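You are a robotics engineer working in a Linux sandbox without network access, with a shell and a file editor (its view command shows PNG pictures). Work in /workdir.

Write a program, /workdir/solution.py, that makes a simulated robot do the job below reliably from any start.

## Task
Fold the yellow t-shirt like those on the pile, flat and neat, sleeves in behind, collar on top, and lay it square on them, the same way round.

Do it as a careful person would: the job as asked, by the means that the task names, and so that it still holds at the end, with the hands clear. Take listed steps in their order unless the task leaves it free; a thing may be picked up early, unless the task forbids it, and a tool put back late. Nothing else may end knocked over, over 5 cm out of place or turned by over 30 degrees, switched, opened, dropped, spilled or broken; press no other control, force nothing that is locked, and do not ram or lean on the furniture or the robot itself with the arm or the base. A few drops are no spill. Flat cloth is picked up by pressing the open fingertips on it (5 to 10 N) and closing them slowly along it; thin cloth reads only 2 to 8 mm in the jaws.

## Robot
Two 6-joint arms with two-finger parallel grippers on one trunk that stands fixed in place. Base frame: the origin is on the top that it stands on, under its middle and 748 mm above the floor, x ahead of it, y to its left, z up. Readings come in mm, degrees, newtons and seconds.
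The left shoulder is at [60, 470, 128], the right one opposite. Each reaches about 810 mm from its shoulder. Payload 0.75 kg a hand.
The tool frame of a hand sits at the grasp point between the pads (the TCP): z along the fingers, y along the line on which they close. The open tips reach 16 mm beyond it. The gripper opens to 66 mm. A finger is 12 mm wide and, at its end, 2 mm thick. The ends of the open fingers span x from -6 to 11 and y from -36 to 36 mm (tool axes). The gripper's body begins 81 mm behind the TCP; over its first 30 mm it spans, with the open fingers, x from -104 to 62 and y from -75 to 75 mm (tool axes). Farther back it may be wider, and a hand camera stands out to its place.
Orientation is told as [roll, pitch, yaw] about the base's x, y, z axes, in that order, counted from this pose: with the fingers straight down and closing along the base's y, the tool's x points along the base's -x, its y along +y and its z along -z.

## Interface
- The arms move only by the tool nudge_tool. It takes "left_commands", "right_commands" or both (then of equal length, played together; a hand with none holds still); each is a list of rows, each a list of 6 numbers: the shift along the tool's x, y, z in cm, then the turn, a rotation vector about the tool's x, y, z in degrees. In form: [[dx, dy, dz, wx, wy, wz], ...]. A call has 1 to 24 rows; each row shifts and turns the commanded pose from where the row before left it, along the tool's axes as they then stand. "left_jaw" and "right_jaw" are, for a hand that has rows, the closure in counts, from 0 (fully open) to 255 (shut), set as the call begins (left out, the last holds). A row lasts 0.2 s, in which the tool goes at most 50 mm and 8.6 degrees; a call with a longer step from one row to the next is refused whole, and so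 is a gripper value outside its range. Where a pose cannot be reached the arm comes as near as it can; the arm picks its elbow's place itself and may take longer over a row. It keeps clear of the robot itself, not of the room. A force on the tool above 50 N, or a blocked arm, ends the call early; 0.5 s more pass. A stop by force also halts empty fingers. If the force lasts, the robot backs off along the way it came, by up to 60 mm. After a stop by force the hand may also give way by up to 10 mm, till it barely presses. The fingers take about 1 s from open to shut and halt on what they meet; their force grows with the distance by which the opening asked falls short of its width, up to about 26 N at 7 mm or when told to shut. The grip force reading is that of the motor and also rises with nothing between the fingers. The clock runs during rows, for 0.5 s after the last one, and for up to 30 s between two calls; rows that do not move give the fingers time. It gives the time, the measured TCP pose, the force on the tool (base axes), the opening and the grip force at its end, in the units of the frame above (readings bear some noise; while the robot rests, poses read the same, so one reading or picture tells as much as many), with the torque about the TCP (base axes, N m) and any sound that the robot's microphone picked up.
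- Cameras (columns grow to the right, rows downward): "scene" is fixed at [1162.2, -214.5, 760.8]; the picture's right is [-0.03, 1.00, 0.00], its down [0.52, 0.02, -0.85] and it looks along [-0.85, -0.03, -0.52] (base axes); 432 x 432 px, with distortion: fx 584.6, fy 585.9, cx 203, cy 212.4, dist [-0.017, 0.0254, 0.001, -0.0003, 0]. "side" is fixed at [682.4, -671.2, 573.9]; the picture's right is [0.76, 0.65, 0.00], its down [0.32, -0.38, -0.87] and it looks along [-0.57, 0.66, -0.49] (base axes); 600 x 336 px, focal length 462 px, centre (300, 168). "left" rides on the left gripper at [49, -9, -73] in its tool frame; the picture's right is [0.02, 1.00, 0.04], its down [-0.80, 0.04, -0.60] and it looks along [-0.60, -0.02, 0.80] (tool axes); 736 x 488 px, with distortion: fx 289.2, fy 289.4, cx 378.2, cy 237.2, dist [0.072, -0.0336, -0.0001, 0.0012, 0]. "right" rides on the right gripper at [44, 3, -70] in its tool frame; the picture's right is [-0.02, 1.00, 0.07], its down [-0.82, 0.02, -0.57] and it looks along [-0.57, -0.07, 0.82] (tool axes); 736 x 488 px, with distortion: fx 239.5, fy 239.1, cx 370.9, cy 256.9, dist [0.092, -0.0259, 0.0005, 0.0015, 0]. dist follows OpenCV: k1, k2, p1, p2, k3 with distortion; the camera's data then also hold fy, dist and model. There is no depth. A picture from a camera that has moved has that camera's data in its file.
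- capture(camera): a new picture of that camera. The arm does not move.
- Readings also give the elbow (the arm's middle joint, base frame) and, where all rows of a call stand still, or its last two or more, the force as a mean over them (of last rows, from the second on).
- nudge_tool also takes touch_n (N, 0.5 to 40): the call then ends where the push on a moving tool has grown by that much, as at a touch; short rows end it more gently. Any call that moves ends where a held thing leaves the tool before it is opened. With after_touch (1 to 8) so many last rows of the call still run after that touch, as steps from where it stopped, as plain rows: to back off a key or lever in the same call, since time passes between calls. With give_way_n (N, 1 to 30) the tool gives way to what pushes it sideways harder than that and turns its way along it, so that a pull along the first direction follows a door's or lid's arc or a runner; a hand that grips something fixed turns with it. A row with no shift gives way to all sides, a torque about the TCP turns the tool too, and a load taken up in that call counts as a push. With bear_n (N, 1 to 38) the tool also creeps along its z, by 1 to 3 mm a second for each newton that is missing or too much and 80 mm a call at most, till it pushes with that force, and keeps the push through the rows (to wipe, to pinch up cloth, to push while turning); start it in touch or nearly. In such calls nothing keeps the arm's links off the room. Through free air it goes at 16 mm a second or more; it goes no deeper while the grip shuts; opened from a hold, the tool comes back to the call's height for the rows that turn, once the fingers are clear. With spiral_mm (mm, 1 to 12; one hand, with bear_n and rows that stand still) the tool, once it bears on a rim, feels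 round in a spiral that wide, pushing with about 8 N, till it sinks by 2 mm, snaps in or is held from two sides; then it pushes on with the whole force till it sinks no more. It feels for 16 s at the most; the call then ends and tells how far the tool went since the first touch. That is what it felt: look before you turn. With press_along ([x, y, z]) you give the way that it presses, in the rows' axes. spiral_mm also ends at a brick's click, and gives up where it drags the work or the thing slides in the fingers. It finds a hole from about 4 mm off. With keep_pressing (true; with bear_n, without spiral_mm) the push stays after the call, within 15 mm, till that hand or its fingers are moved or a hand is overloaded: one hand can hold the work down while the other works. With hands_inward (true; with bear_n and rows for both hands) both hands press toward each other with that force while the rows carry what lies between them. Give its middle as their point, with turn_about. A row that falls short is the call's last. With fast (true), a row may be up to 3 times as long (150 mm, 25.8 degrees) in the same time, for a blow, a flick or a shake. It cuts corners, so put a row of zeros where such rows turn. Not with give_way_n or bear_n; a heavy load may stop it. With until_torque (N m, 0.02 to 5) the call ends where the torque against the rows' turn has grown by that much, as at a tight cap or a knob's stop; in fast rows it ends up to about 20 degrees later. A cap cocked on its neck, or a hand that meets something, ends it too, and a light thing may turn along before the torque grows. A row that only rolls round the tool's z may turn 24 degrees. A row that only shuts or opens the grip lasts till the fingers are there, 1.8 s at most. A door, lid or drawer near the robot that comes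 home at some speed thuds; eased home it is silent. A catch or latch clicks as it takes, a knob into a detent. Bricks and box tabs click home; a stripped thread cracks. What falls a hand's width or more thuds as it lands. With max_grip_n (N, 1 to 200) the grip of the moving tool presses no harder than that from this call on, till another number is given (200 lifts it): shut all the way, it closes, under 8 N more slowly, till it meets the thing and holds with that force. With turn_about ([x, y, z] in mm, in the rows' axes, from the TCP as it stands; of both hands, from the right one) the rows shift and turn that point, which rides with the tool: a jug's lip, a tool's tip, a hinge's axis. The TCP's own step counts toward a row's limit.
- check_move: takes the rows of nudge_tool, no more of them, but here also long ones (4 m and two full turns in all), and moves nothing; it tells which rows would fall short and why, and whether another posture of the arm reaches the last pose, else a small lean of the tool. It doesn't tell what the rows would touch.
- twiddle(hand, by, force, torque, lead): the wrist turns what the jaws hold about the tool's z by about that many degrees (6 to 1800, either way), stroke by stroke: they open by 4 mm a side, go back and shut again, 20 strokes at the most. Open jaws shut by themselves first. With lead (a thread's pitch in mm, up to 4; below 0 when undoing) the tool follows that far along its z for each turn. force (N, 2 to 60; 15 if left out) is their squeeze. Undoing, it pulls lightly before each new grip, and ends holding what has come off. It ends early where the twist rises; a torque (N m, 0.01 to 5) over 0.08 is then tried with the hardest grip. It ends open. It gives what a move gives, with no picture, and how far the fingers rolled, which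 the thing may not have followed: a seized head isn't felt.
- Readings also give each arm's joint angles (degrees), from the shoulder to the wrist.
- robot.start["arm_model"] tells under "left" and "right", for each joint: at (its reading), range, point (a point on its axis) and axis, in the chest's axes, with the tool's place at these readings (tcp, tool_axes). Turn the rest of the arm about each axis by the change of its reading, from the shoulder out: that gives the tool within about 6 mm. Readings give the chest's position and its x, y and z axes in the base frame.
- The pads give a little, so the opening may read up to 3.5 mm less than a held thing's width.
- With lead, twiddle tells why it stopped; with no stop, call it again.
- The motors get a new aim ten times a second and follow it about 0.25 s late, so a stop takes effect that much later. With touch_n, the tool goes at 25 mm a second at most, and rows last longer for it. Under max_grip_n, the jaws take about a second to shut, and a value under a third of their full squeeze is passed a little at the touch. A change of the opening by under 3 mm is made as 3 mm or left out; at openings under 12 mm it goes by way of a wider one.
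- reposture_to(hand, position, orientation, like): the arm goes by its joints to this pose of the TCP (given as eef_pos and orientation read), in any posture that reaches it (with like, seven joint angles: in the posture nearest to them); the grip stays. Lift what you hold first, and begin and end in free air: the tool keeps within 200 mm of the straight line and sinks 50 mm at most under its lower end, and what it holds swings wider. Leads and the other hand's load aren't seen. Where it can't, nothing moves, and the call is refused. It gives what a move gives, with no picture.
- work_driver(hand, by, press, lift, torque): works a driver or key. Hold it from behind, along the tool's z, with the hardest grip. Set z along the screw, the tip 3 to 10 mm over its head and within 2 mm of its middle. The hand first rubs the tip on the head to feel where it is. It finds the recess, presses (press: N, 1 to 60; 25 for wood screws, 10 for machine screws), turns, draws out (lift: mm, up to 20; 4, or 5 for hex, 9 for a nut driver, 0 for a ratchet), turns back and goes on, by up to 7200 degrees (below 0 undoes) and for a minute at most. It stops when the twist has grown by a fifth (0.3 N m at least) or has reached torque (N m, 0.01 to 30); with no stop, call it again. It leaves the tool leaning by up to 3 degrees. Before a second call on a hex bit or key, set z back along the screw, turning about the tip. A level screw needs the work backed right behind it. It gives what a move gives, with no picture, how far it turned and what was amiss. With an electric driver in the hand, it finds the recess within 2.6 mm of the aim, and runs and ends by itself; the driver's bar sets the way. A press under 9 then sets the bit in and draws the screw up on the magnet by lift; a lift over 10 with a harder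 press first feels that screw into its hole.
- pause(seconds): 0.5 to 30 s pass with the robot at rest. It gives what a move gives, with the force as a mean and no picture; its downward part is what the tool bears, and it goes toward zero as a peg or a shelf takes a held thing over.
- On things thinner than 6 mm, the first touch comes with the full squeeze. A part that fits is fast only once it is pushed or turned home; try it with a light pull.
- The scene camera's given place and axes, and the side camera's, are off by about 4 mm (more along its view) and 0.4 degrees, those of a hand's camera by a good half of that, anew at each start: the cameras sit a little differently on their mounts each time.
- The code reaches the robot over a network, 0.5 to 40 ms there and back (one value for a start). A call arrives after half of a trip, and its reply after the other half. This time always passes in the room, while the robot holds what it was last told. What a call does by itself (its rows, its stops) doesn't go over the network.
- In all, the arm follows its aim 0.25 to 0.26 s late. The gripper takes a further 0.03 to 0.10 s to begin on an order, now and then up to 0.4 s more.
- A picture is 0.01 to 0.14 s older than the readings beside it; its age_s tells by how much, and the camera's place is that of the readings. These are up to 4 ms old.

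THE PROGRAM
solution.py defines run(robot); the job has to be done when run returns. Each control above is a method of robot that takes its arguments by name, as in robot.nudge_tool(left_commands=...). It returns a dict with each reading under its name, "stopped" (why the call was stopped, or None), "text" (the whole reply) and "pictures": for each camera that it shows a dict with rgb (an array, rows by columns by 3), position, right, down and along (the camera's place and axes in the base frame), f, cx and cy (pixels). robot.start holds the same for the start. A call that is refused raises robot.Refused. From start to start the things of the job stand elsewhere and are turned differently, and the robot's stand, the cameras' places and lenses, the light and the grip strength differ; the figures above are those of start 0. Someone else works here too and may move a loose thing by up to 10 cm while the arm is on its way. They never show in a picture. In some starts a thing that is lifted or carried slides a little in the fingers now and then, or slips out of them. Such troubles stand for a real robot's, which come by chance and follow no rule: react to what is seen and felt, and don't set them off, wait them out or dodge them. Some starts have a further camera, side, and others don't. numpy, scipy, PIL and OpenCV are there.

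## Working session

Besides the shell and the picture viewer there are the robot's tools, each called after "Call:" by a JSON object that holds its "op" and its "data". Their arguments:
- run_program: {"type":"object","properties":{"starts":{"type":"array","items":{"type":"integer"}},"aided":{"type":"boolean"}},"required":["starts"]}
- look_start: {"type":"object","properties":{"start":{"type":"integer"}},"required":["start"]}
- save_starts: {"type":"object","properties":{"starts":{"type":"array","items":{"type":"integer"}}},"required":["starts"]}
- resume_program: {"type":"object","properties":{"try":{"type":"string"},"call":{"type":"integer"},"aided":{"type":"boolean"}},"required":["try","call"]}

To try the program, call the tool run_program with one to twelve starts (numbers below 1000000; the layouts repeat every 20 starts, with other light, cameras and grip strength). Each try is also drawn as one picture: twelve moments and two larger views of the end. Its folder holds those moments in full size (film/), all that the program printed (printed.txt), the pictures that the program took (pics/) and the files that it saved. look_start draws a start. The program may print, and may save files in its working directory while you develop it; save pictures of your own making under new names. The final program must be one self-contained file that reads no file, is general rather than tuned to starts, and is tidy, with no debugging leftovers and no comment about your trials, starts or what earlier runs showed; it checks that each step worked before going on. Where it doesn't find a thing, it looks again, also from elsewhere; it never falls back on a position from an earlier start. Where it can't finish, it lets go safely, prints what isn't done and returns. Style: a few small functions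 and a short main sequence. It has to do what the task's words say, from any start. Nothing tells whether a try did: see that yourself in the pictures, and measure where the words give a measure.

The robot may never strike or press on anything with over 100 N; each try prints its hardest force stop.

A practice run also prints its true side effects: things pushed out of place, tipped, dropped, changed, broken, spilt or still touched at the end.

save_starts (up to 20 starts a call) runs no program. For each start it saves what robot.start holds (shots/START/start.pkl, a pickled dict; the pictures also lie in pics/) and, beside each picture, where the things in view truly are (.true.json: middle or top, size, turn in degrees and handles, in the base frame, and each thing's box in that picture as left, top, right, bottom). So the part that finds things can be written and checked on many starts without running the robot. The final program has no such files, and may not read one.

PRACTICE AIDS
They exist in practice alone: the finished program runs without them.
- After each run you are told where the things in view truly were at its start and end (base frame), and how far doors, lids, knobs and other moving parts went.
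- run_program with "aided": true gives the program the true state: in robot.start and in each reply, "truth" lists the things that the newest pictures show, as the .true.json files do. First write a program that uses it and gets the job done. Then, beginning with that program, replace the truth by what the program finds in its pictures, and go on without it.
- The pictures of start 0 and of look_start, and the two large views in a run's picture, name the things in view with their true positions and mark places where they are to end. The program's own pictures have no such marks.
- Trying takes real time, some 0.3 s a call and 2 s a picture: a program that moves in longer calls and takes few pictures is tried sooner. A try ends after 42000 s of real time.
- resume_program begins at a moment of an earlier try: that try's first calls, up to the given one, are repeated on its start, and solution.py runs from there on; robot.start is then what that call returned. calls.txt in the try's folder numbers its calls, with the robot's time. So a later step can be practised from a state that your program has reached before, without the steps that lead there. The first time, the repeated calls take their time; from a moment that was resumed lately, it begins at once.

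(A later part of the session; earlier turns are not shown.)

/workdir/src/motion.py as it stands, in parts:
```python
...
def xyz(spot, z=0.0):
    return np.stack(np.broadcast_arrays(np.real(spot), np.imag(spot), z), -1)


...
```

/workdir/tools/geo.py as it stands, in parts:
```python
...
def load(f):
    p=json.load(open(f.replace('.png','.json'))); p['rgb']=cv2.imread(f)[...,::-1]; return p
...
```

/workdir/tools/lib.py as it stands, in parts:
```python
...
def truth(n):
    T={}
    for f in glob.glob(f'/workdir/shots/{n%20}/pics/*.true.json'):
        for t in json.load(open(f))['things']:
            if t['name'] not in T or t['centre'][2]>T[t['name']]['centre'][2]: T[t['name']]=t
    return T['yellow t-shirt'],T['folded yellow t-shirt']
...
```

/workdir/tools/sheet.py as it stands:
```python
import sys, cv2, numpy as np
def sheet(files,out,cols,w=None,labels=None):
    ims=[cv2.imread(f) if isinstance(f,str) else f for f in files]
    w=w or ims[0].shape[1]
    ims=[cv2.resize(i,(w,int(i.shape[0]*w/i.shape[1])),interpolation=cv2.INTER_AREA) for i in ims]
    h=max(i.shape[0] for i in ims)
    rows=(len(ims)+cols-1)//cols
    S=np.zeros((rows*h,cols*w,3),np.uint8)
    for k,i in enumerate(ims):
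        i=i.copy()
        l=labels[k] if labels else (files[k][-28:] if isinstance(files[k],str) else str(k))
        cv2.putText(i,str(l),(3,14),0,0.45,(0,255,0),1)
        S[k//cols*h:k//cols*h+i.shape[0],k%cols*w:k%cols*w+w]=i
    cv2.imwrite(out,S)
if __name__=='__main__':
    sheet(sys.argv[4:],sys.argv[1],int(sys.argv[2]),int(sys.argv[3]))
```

View /workdir/view/a.png

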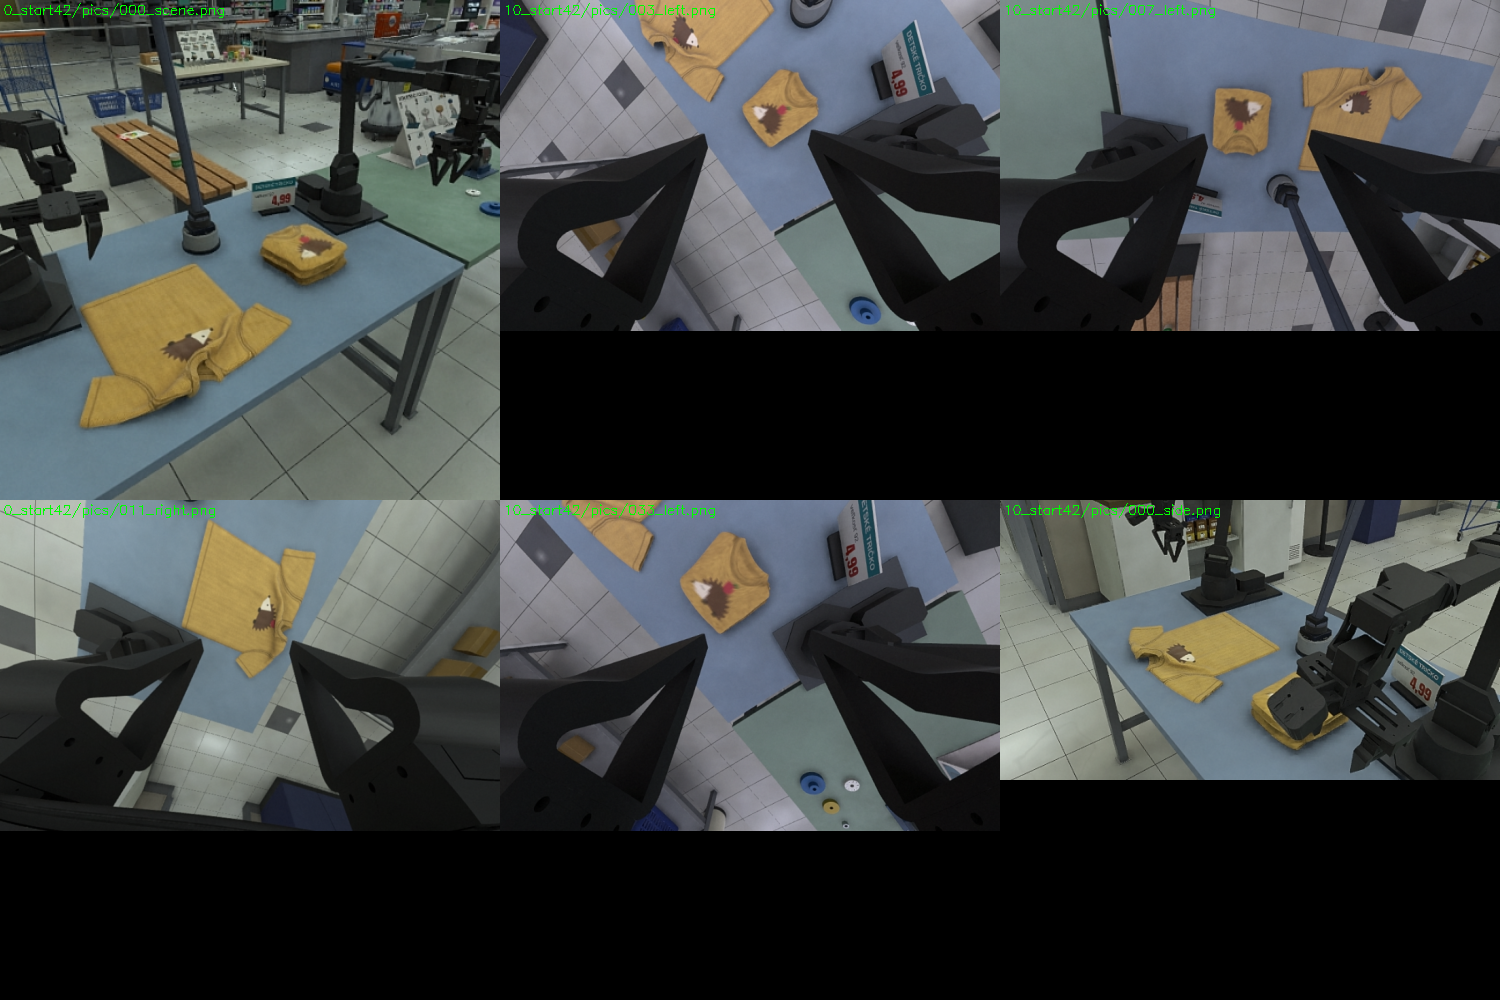

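```bash
cd /workdir && cat runs/010_start42/pics/003_left.json | tr -d ' \n'; echo; head -5 runs/010_start42/calls.txt | cut -c1-300; python3 -c "
import cv2,numpy as np
for f,p in (('003_left',(420,125)),('007_left',(330,180)),('011_right',(340,130)),('003_left',(500,200)),('003_left',(150,300))):
    im=cv2.imread(f'runs/010_start42/pics/{f}.png')[...,::-1].astype(float); c=im[p[1]-3:p[1]+3,p[0]-3:p[0]+3].mean((0,1))+6; print(f,c,np.log(c[1]/c[2]),np.log(c[0]/c[1]))
"
```

```text
{"position":[273.2,274.6,506.7],"right":[-0.8381,0.5268,-0.1413],"down":[0.4876,0.8398,0.2386],"along":[0.2444,0.1311,-0.9608],"f":215.7,"cx":364.3,"cy":239.3,"fy":215.0,"dist":[0.0949,-0.021,-0.0003,0.0005,0],"model":"radial","age_s":0.054}
1 1.1 s pause
2 4.0 s nudge_tool
3 4.0 s capture
4 9.4 s nudge_tool
5 12.3 s nudge_tool
003_left [179.22222222 143.97222222  92.91666667] 0.4379173456273777 0.2190061210553929
007_left [161.13888889 128.83333333  82.19444444] 0.4494318654152672 0.22374707765058743
011_right [184.08333333 156.88888889  90.19444444] 0.5535700070702321 0.15985071291514893
003_left [52.86111111 55.5        62.        ] -0.11075136429270276 -0.048715091912349316
003_left [26.05555556 27.75       28.72222222] -0.03443527641982084 -0.0630048296423288
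```

```bash
cd /workdir && python3 tools/rep.py 010 end; python3 tools/rep.py 010 plans 40 41 43 51 53 57; for s in 40 41 43 51 53 57; do echo $s; grep -E "^strip|^   T" runs/010_start$s/log.txt | tail -2; done; cat shots/0/pics/000_scene.true.json | tr -d ' \n' | cut -c1-1800
```

```text
40
strip 5.5 3.5 -6.5
   T {own_corners:[[262.0 101.0 55.0] [293.0 236.0 58.0] [275.0 208.0 61.0] [261.0 151.0 57.0]] neck:[236.0 206.0 49.0] top_z:91.0}
41
strip 7.5 9.5 -3.5
   T {own_corners:[[165.0 76.0 34.0] [49.0 212.0 48.0] [77.0 171.0 55.0] [126.0 136.0 60.0]] neck:[82.0 137.0 52.0] top_z:89.0}
43
strip 2.5 2.5 -1.50
   T {own_corners:[[381.0 141.0 46.0] [363.0 245.0 38.0] [354.0 205.0 55.0] [365.0 197.0 45.0]] neck:[319.0 183.0 38.0] top_z:92.0}
51
strip 1.50 0.50 -1.50
   T {own_corners:[[200.0 181.0 24.0] [259.0 325.0 27.0] [237.0 235.0 73.0] [231.0 247.0 56.0]] neck:[215.0 257.0 31.0] top_z:94.0}
53
strip 7.5 5.5 -6.5
   T {own_corners:[[63.0 85.0 37.0] [45.0 276.0 -4.0] [53.0 195.0 59.0] [39.0 144.0 41.0]] neck:[7.0 165.0 33.0] top_z:88.0}
57
strip 1.50 1.50 -4.5
   T {own_corners:[[183.0 26.0 50.0] [124.0 209.0 74.0] [161.0 143.0 62.0] [176.0 123.0 61.0]] neck:[127.0 104.0 58.0] top_z:101.0}
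{"time_s":0.0,"things":[{"name":"yellowt-shirt","centre":[254.0,-188.0,-5.0],"corners":[[56.0,-33.0,-7.0],[45.0,-334.0,-6.0],[369.0,-393.0,-7.0],[368.0,31.0,-6.0]],"top_z":25.0,"own_corners":[[56.0,-33.0,-7.0],[45.0,-334.0,-6.0],[375.0,-382.0,-7.0],[368.0,31.0,-6.0]],"lies_open":0.99,"neck":[427.0,-204.0,-4.0],"box":[122,241,358,376]},{"name":"foldedyellowt-shirt","centre":[339.0,184.0,42.0],"size":[180.0,199.0,20.0],"yaw":88.0,"tilt":0,"foot_top_z":[32.0,52.0],"box":[383,283,434,356]},{"name":"foldedyellowt-shirt","centre":[338.0,179.0,22.0],"size":[180.0,199.0,20.0],"yaw":89.0,"tilt":0,"foot_top_z":[9.0,34.0],"box":[378,298,434,364]},{"name":"foldedyellowt-shirt","centre":[343.0,185.0,1.0],"size":[180.0,199.0,20.0],"yaw":86.0,"tilt":0,"foot_top_z":[-11.0,14.0],"box":[382,313,434,375]}]}
```

View /workdir/view/b.png

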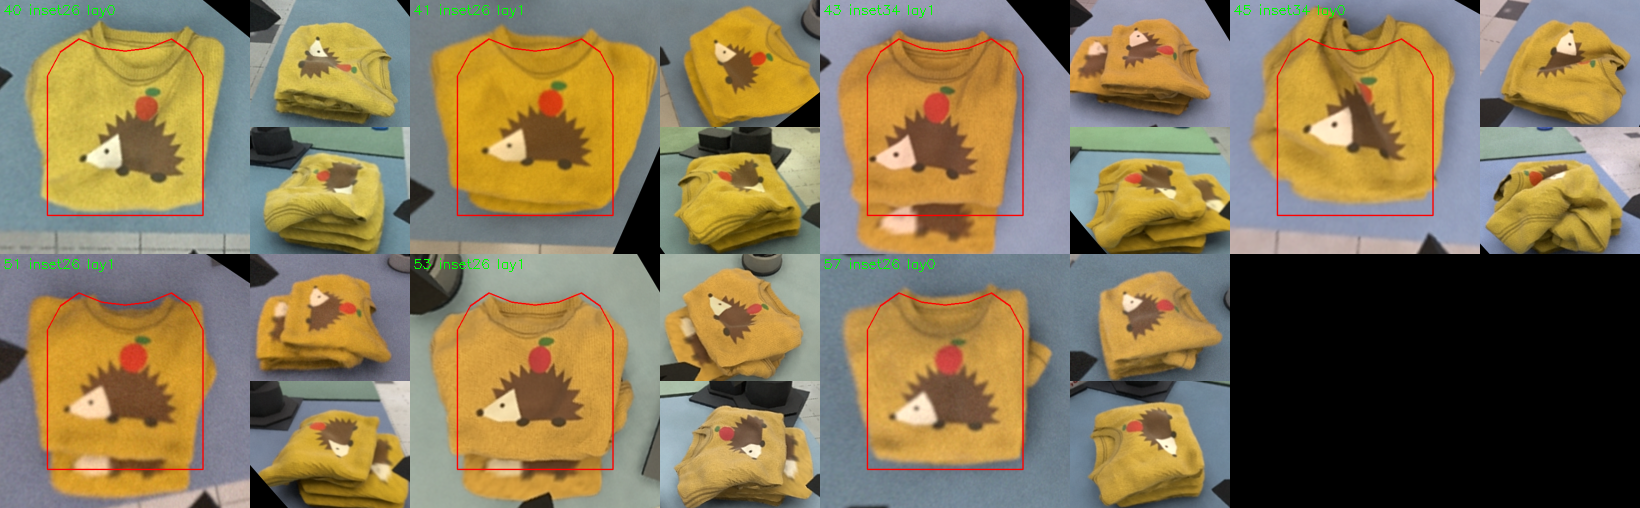

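View /workdir/view/a.png

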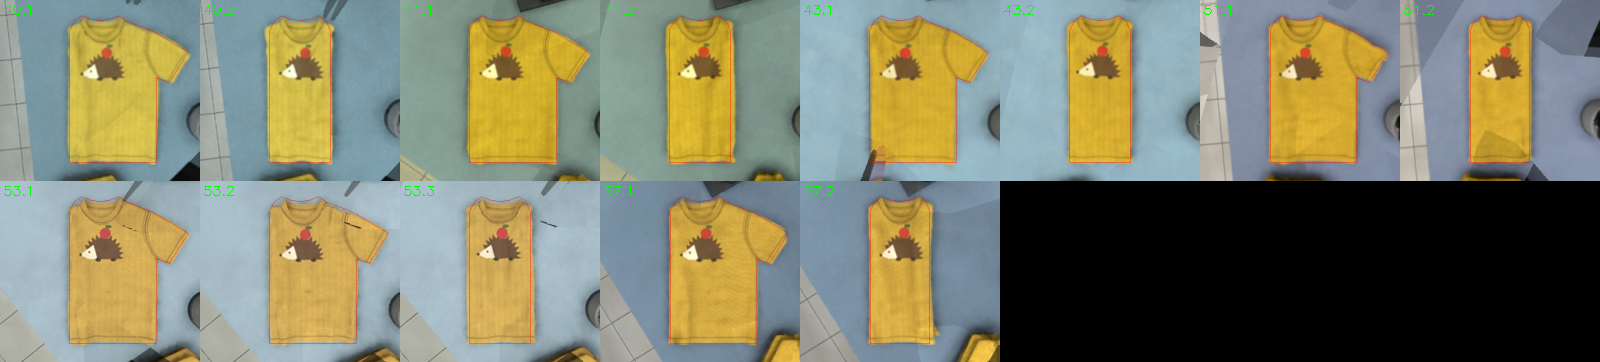

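```bash
cd /workdir && for s in 40 41 43 45 51 53 57; do echo $s; awk '/^together/{f=1} f' runs/010_start$s/log.txt | grep -B2 -m1 "^   T" | head -2 | cut -c1-150; done; cat src/exp.py | cut -c1-220; ls runs/010_start41/pics | grep -E "scene|side"; ls runs/010_start41/film runs/010_start57/film
```

```text
40
[679] t198.5 l [230 112 262] e [ 0  0 -2] 0 Fz 0.1 w 6.5 | r [296  12 262] e [  4   2 -15] 1 Fz 2.7 w 4.8 | 
[744] t203.1 l [412 247  73] e [-3 -2 -1] 1 Fz 1.2 w 6.0 | r [409 127  73] e [ 1 -1 -4] 1 Fz 2.2 w 4.6 | 
41
[757] t231.9 l [127  40 260] e [ 1  0 -2] 1 Fz 0.8 w 3.4 | r [233 -32 260] e [  1   0 -10] 2 Fz 2.2 w 4.1 | 
[825] t236.9 l [171 293  71] e [2 0 5] 1 Fz 1.8 w 3.1 | r [258 198  71] e [-9 -2 -1] 1 Fz 3.2 w 3.8 | 
43
[790] t234.7 l [250  97 264] e [ 1 -1 -5] 0 Fz 0.7 w 6.8 | r [313  18 264] e [  3   0 -13] 2 Fz -0.2 w 5.9 | 
[872] t240.4 l [465 263  76] e [-2  0 -3] 1 Fz 0.7 w 6.5 | r [477 163  76] e [-1  4  1] 1 Fz 2.5 w 5.9 | 
45
[809] t224.2 l [334 113 263] e [ 0  2 -3] 1 Fz 1.3 w 4.0 | r [395  24 263] e [ -1   2 -11] 2 Fz -1.5 w 4.4 | 
[855] t228.3 l [515 260 105] e [-5 -2 -1] 1 Fz 0.3 w 3.6 | r [516 153 105] e [-1  3  0] 1 Fz 1.4 w 3.6 | 
51
[883] t227.6 l [353 286  82] e [-2 -1  0] 1 Fz 1.0 w 5.5 | r [339 175  82] e [ 0 -2 -4] 1 Fz 0.8 w 4.8 | 
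[893] t228.4 l [365 285  80] e [-2  0  1] 1 Fz -0.5 w 5.5 | r [351 174  80] e [-2 -1 -3] 1 Fz 1.8 w 4.8 | 
53
[891] t241.7 l [100 266  83] e [ 1 -1  3] 1 Fz 1.5 w 4.4 | r [139 148  83] e [-3 -3 -8] 1 Fz -1.5 w 4.8 | 
[906] t242.6 l [146 281  75] e [-4  1  1] 1 Fz -1.5 w 4.4 | r [186 164  75] e [-4 -1 -6] 1 Fz 1.8 w 4.8 | 
57
[794] t207.8 l [179  19 269] e [  2  -2 -13] 2 Fz 1.8 w 6.6 | r [253 -63 269] e [ 1  2 -6] 1 Fz 1.7 w 5.5 | 
[849] t212.5 l [240 236  81] e [-1  3  1] 1 Fz 0.2 w 6.2 | r [294 138  81] e [ 3 -4 -4] 1 Fz 0.7 w 5.5 | 
def xyz(p,z): return np.array([p[0],p[1],z],float)
def best_grasp(h,p,ridge,table,turn=0,obst=None,want=0):
    c=[]
    for yaw in (ridge,ridge+180):
        for t in LEAN_GRID[1]:
            if abs(t)>45: continue
            R=attitude(yaw,t)
            s=strain(h,xyz(p,table+5),R,table,obst)+strain(h,xyz(p,table+45),R,table,obst)
            q=inverse(h,xyz(p,table),R)[0]
            c.append((100*s+abs(t-want)+(10 if t<0 else 0)+0.3*abs(q[5]-turn/2),yaw,t))
    dbg(h,'grasp',np.round(min(c),1)); return min(c)[1:]
def pinch(a,pts,G,table,opening=36,depth=3,force=9):
    R={h:attitude(*G[h]) for h in pts}
    a.travel({h:(xyz(pts[h],table+45),R[h]) for h in pts},opening)
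    k={h:2e5/np.sum((pts[h]-SHOULDER[h][:2])**2)+0.5 for h in pts}
    a.follow({h:[(xyz(pts[h],table+2+8.5*abs(np.sin(np.radians(G[h][1])))-force/k[h]),R[h])] for h in pts},step=12)
    for _ in range(3):
        lack={h:force-a.readings[h+'_force'][2] for h in pts}
        if all(-6<v<2.5 for v in lack.values()): break
        a.follow({h:[(a.aim[h][0]-[0,0,np.clip(lack[h]/k[h],-6,7)],R[h])] for h in pts})
    snap(a.robot,*pts)
    a.follow({h:[(a.aim[h][0]+[0,0,.1],R[h])] for h in pts},opening=0,step=.01)
    snap(a.robot,*pts)
def carry(a,G,keys,table,step=25,stops=()):
    # keys: (centre, angle of right->left line, height, lean direction angle, lean, weight)
    d=np.linalg.norm((a.aim['left'][0]-a.aim['right'][0])[:2]); ang0=keys[0][2]
    K=np.array(keys,float); S=[K[0]]; idx=[]
    for k0,k1 in zip(K,K[1:]):
        n=int(np.ceil((np.linalg.norm((k1-k0)[[0,1,3]])+abs(np.radians(k1[2]-k0[2]))*d/2)/45))
        S+=[k0+(k1-k0)*f/n for f in range(1,n+1)]; idx.append(len(S))
    S=np.array(S); paths={}; obst=None
    for h,sg in (('left',1),('right',-1)):
        tips=[xyz(s[:2]+sg*d/2*heading(s[2]),table+s[3]) for s in S]
        yaws=G[h][0]+S[:,2]-ang0
        side=np.sign(np.cos(np.radians(G[h][0]-ang0)))
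        wish=[(0,G[h][1],side*s[4]) for s in S]; w=[(4,1.5,s[5]) for s in S]; w[0]=(50,50,50)
        L=lean_along(h,tips,yaws,wish,w,table,obst)
        paths[h]=[(p,attitude(y+l[0],l[1],l[2])) for p,y,l in zip(tips,yaws,L)]
        dbg(h,[tuple(int(x) for x in l) for l in L],'strain',max(strain(h,*p,table) for p in paths[h]))
        obst=[arm_balls(h,*p) for p in paths[h]]
    f=1
    for e in [idx[i] for i in stops]+[len(S)]:
        a.follow({h:p[f:e] for h,p in paths.items()},step=step); f=e
        snap(a.robot,'side','scene')
def release(a,hands,opening=26):
    a.follow({h:[(a.aim[h][0]+[0,0,3],a.aim[h][1])] for h in hands},opening=opening,step=1)
    a.follow({h:[(a.aim[h][0]-35*a.aim[h][1][:,2],a.aim[h][1]),(a.aim[h][0]-35*a.aim[h][1][:,2]+[0,0,25],a.aim[h][1])] for h in hands},step=20)
LOOK={'left':(np.array([270,220,300.]),attitude(-60,-8)),'right':(np.array([270,-240,300.]),attitude(55,-12))}
def look(a):
    a.travel(LOOK,66); return snap(a.robot,'left','right','side','scene')
def frame(T):
    oc=np.array(T['own_corners'])[:,:2]; o=(oc[0]+oc[1])/2; return o,bearing(np.array(T['neck'][:2])-o)
def at(o,ang,al,s): return o+al*heading(ang)+s*heading(ang+90)
000_scene.json
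000_scene.png
000_side.json
000_side.png
070_scene.json
070_scene.png
071_side.json
071_side.png
095_scene.json
095_scene.png
096_side.json
096_side.png
128_scene.json
128_scene.png
129_side.json
129_side.png
runs/010_start41/film:
00_0s.png
01_25s.png
02_39s.png
03_60s.png
04_84s.png
05_104s.png
06_125s.png
07_146s.png
08_172s.png
09_208s.png
10_232s.png
11_258s.png

runs/010_start57/film:
00_0s.png
01_25s.png
02_38s.png
03_57s.png
04_78s.png
05_97s.png
06_116s.png
07_134s.png
08_159s.png
09_189s.png
10_212s.png
11_232s.png
```

```bash
cd /workdir && cat > /tmp/v.py <<'E'
exec(open('/workdir/tools/lib.py').read())
ims=[];L=[]
for n in (0,2,5,7,8,10,11,12,13,15,18):
    S=pickle.load(open(f'shots/{n}/start.pkl','rb')); T,_=truth(n); p=S['pictures']['side' if 'side' in S['pictures'] and n in () else 'scene']
    P=xyz(np.arange(520,-40,-1.4)[:,None]+1j*np.arange(140,-480,-1.4),T['centre'][2])
    R=np.array([p['right'],p['down'],p['along']]); c=(P-p['position'])@R.T; uv=(c[...,:2]/c[...,2:]*p['f']+[p['cx'],p['cy']]).astype(np.float32)
    ims.append(cv2.remap(np.ascontiguousarray(p['rgb'][...,::-1]),uv,None,2)); L.append(f"{n} {T['lies_open']}"); print(n,T['own_corners'],T['neck'])
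sheet(ims,'view/a.png',4,400,L)
print([j['range'] for j in S['arm_model']['left']['joints']] if 'joints' in S['arm_model']['left'] else S['arm_model']['left'])
E
python3 /tmp/v.py
```

```text
0 [[56.0, -33.0, -7.0], [45.0, -334.0, -6.0], [375.0, -382.0, -7.0], [368.0, 31.0, -6.0]] [427.0, -204.0, -4.0]
2 [[84.0, -54.0, -8.0], [106.0, -355.0, -7.0], [421.0, -405.0, -8.0], [403.0, 23.0, -8.0]] [429.0, -216.0, -8.0]
5 [[228.0, -34.0, -4.0], [209.0, -333.0, -4.0], [435.0, -291.0, 16.0], [540.0, 23.0, -4.0]] [599.0, -213.0, -4.0]
7 [[67.0, 20.0, -5.0], [86.0, -280.0, -5.0], [397.0, -337.0, -5.0], [340.0, -54.0, 17.0]] [458.0, -105.0, -5.0]
8 [[98.0, -148.0, -6.0], [291.0, -372.0, -6.0], [576.0, -232.0, -6.0], [280.0, -76.0, 6.0]] [480.0, -8.0, -6.0]
10 [[123.0, -175.0, 16.0], [41.0, -335.0, -5.0], [348.0, -411.0, -7.0], [339.0, 48.0, -6.0]] [424.0, -180.0, -7.0]
11 [[57.0, -32.0, 0.0], [79.0, -332.0, 0.0], [334.0, -273.0, 31.0], [358.0, 67.0, 0.0]] [450.0, -158.0, 0.0]
12 [[188.0, -36.0, -8.0], [222.0, -335.0, -7.0], [525.0, -357.0, -3.0], [484.0, 76.0, -7.0]] [587.0, -145.0, -8.0]
13 [[83.0, -143.0, -6.0], [271.0, -233.0, 1.0], [558.0, -250.0, -7.0], [272.0, 111.0, -6.0]] [477.0, -20.0, -7.0]
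15 [[92.0, -151.0, -8.0], [278.0, -386.0, -7.0], [356.0, -171.0, 6.0], [285.0, 101.0, -7.0]] [487.0, -35.0, -8.0]
18 [[90.0, -127.0, -8.0], [281.0, -360.0, -8.0], [567.0, -223.0, -8.0], [298.0, -45.0, 7.0]] [474.0, 2.0, -8.0]
{'at': [64.59, 43.06, 0.0, 29.95, 0.04, 108.1, 64.27], 'range': [[-175.0, 175.0], [-104.0, 70.0], [0.0, 0.0], [2.0, 178.0], [-175.0, 175.0], [-105.0, 126.0], [-175.0, 175.0]], 'point': [[60.0, 470.0, -48.0], [60.0, 470.0, 0.0], [60.0, 470.0, 0.0], [166.6, 245.7, 178.6], [248.7, 72.9, 237.0], [289.7, -13.5, 266.2], [288.8, -11.7, 161.5]], 'axis': [[0.0, 0.0, -1.0], [0.9032, 0.4291, 0.0], [0.0, 0.0, 0.0], [0.9032, 0.4291, 0.0], [-0.4104, 0.8638, -0.2923], [0.9033, 0.4289, -0.0007], [0.0089, -0.0172, 0.9998]], 'slides': [False, False, False, False, False, False, False], 'tcp': [288.0, -10.0, 66.5], 'tool_axes': [[-1.0, 0.0049, 0.0082], [0.005, 0.9998, 0.0171], [-0.0081, 0.0172, -0.9998]]}
```

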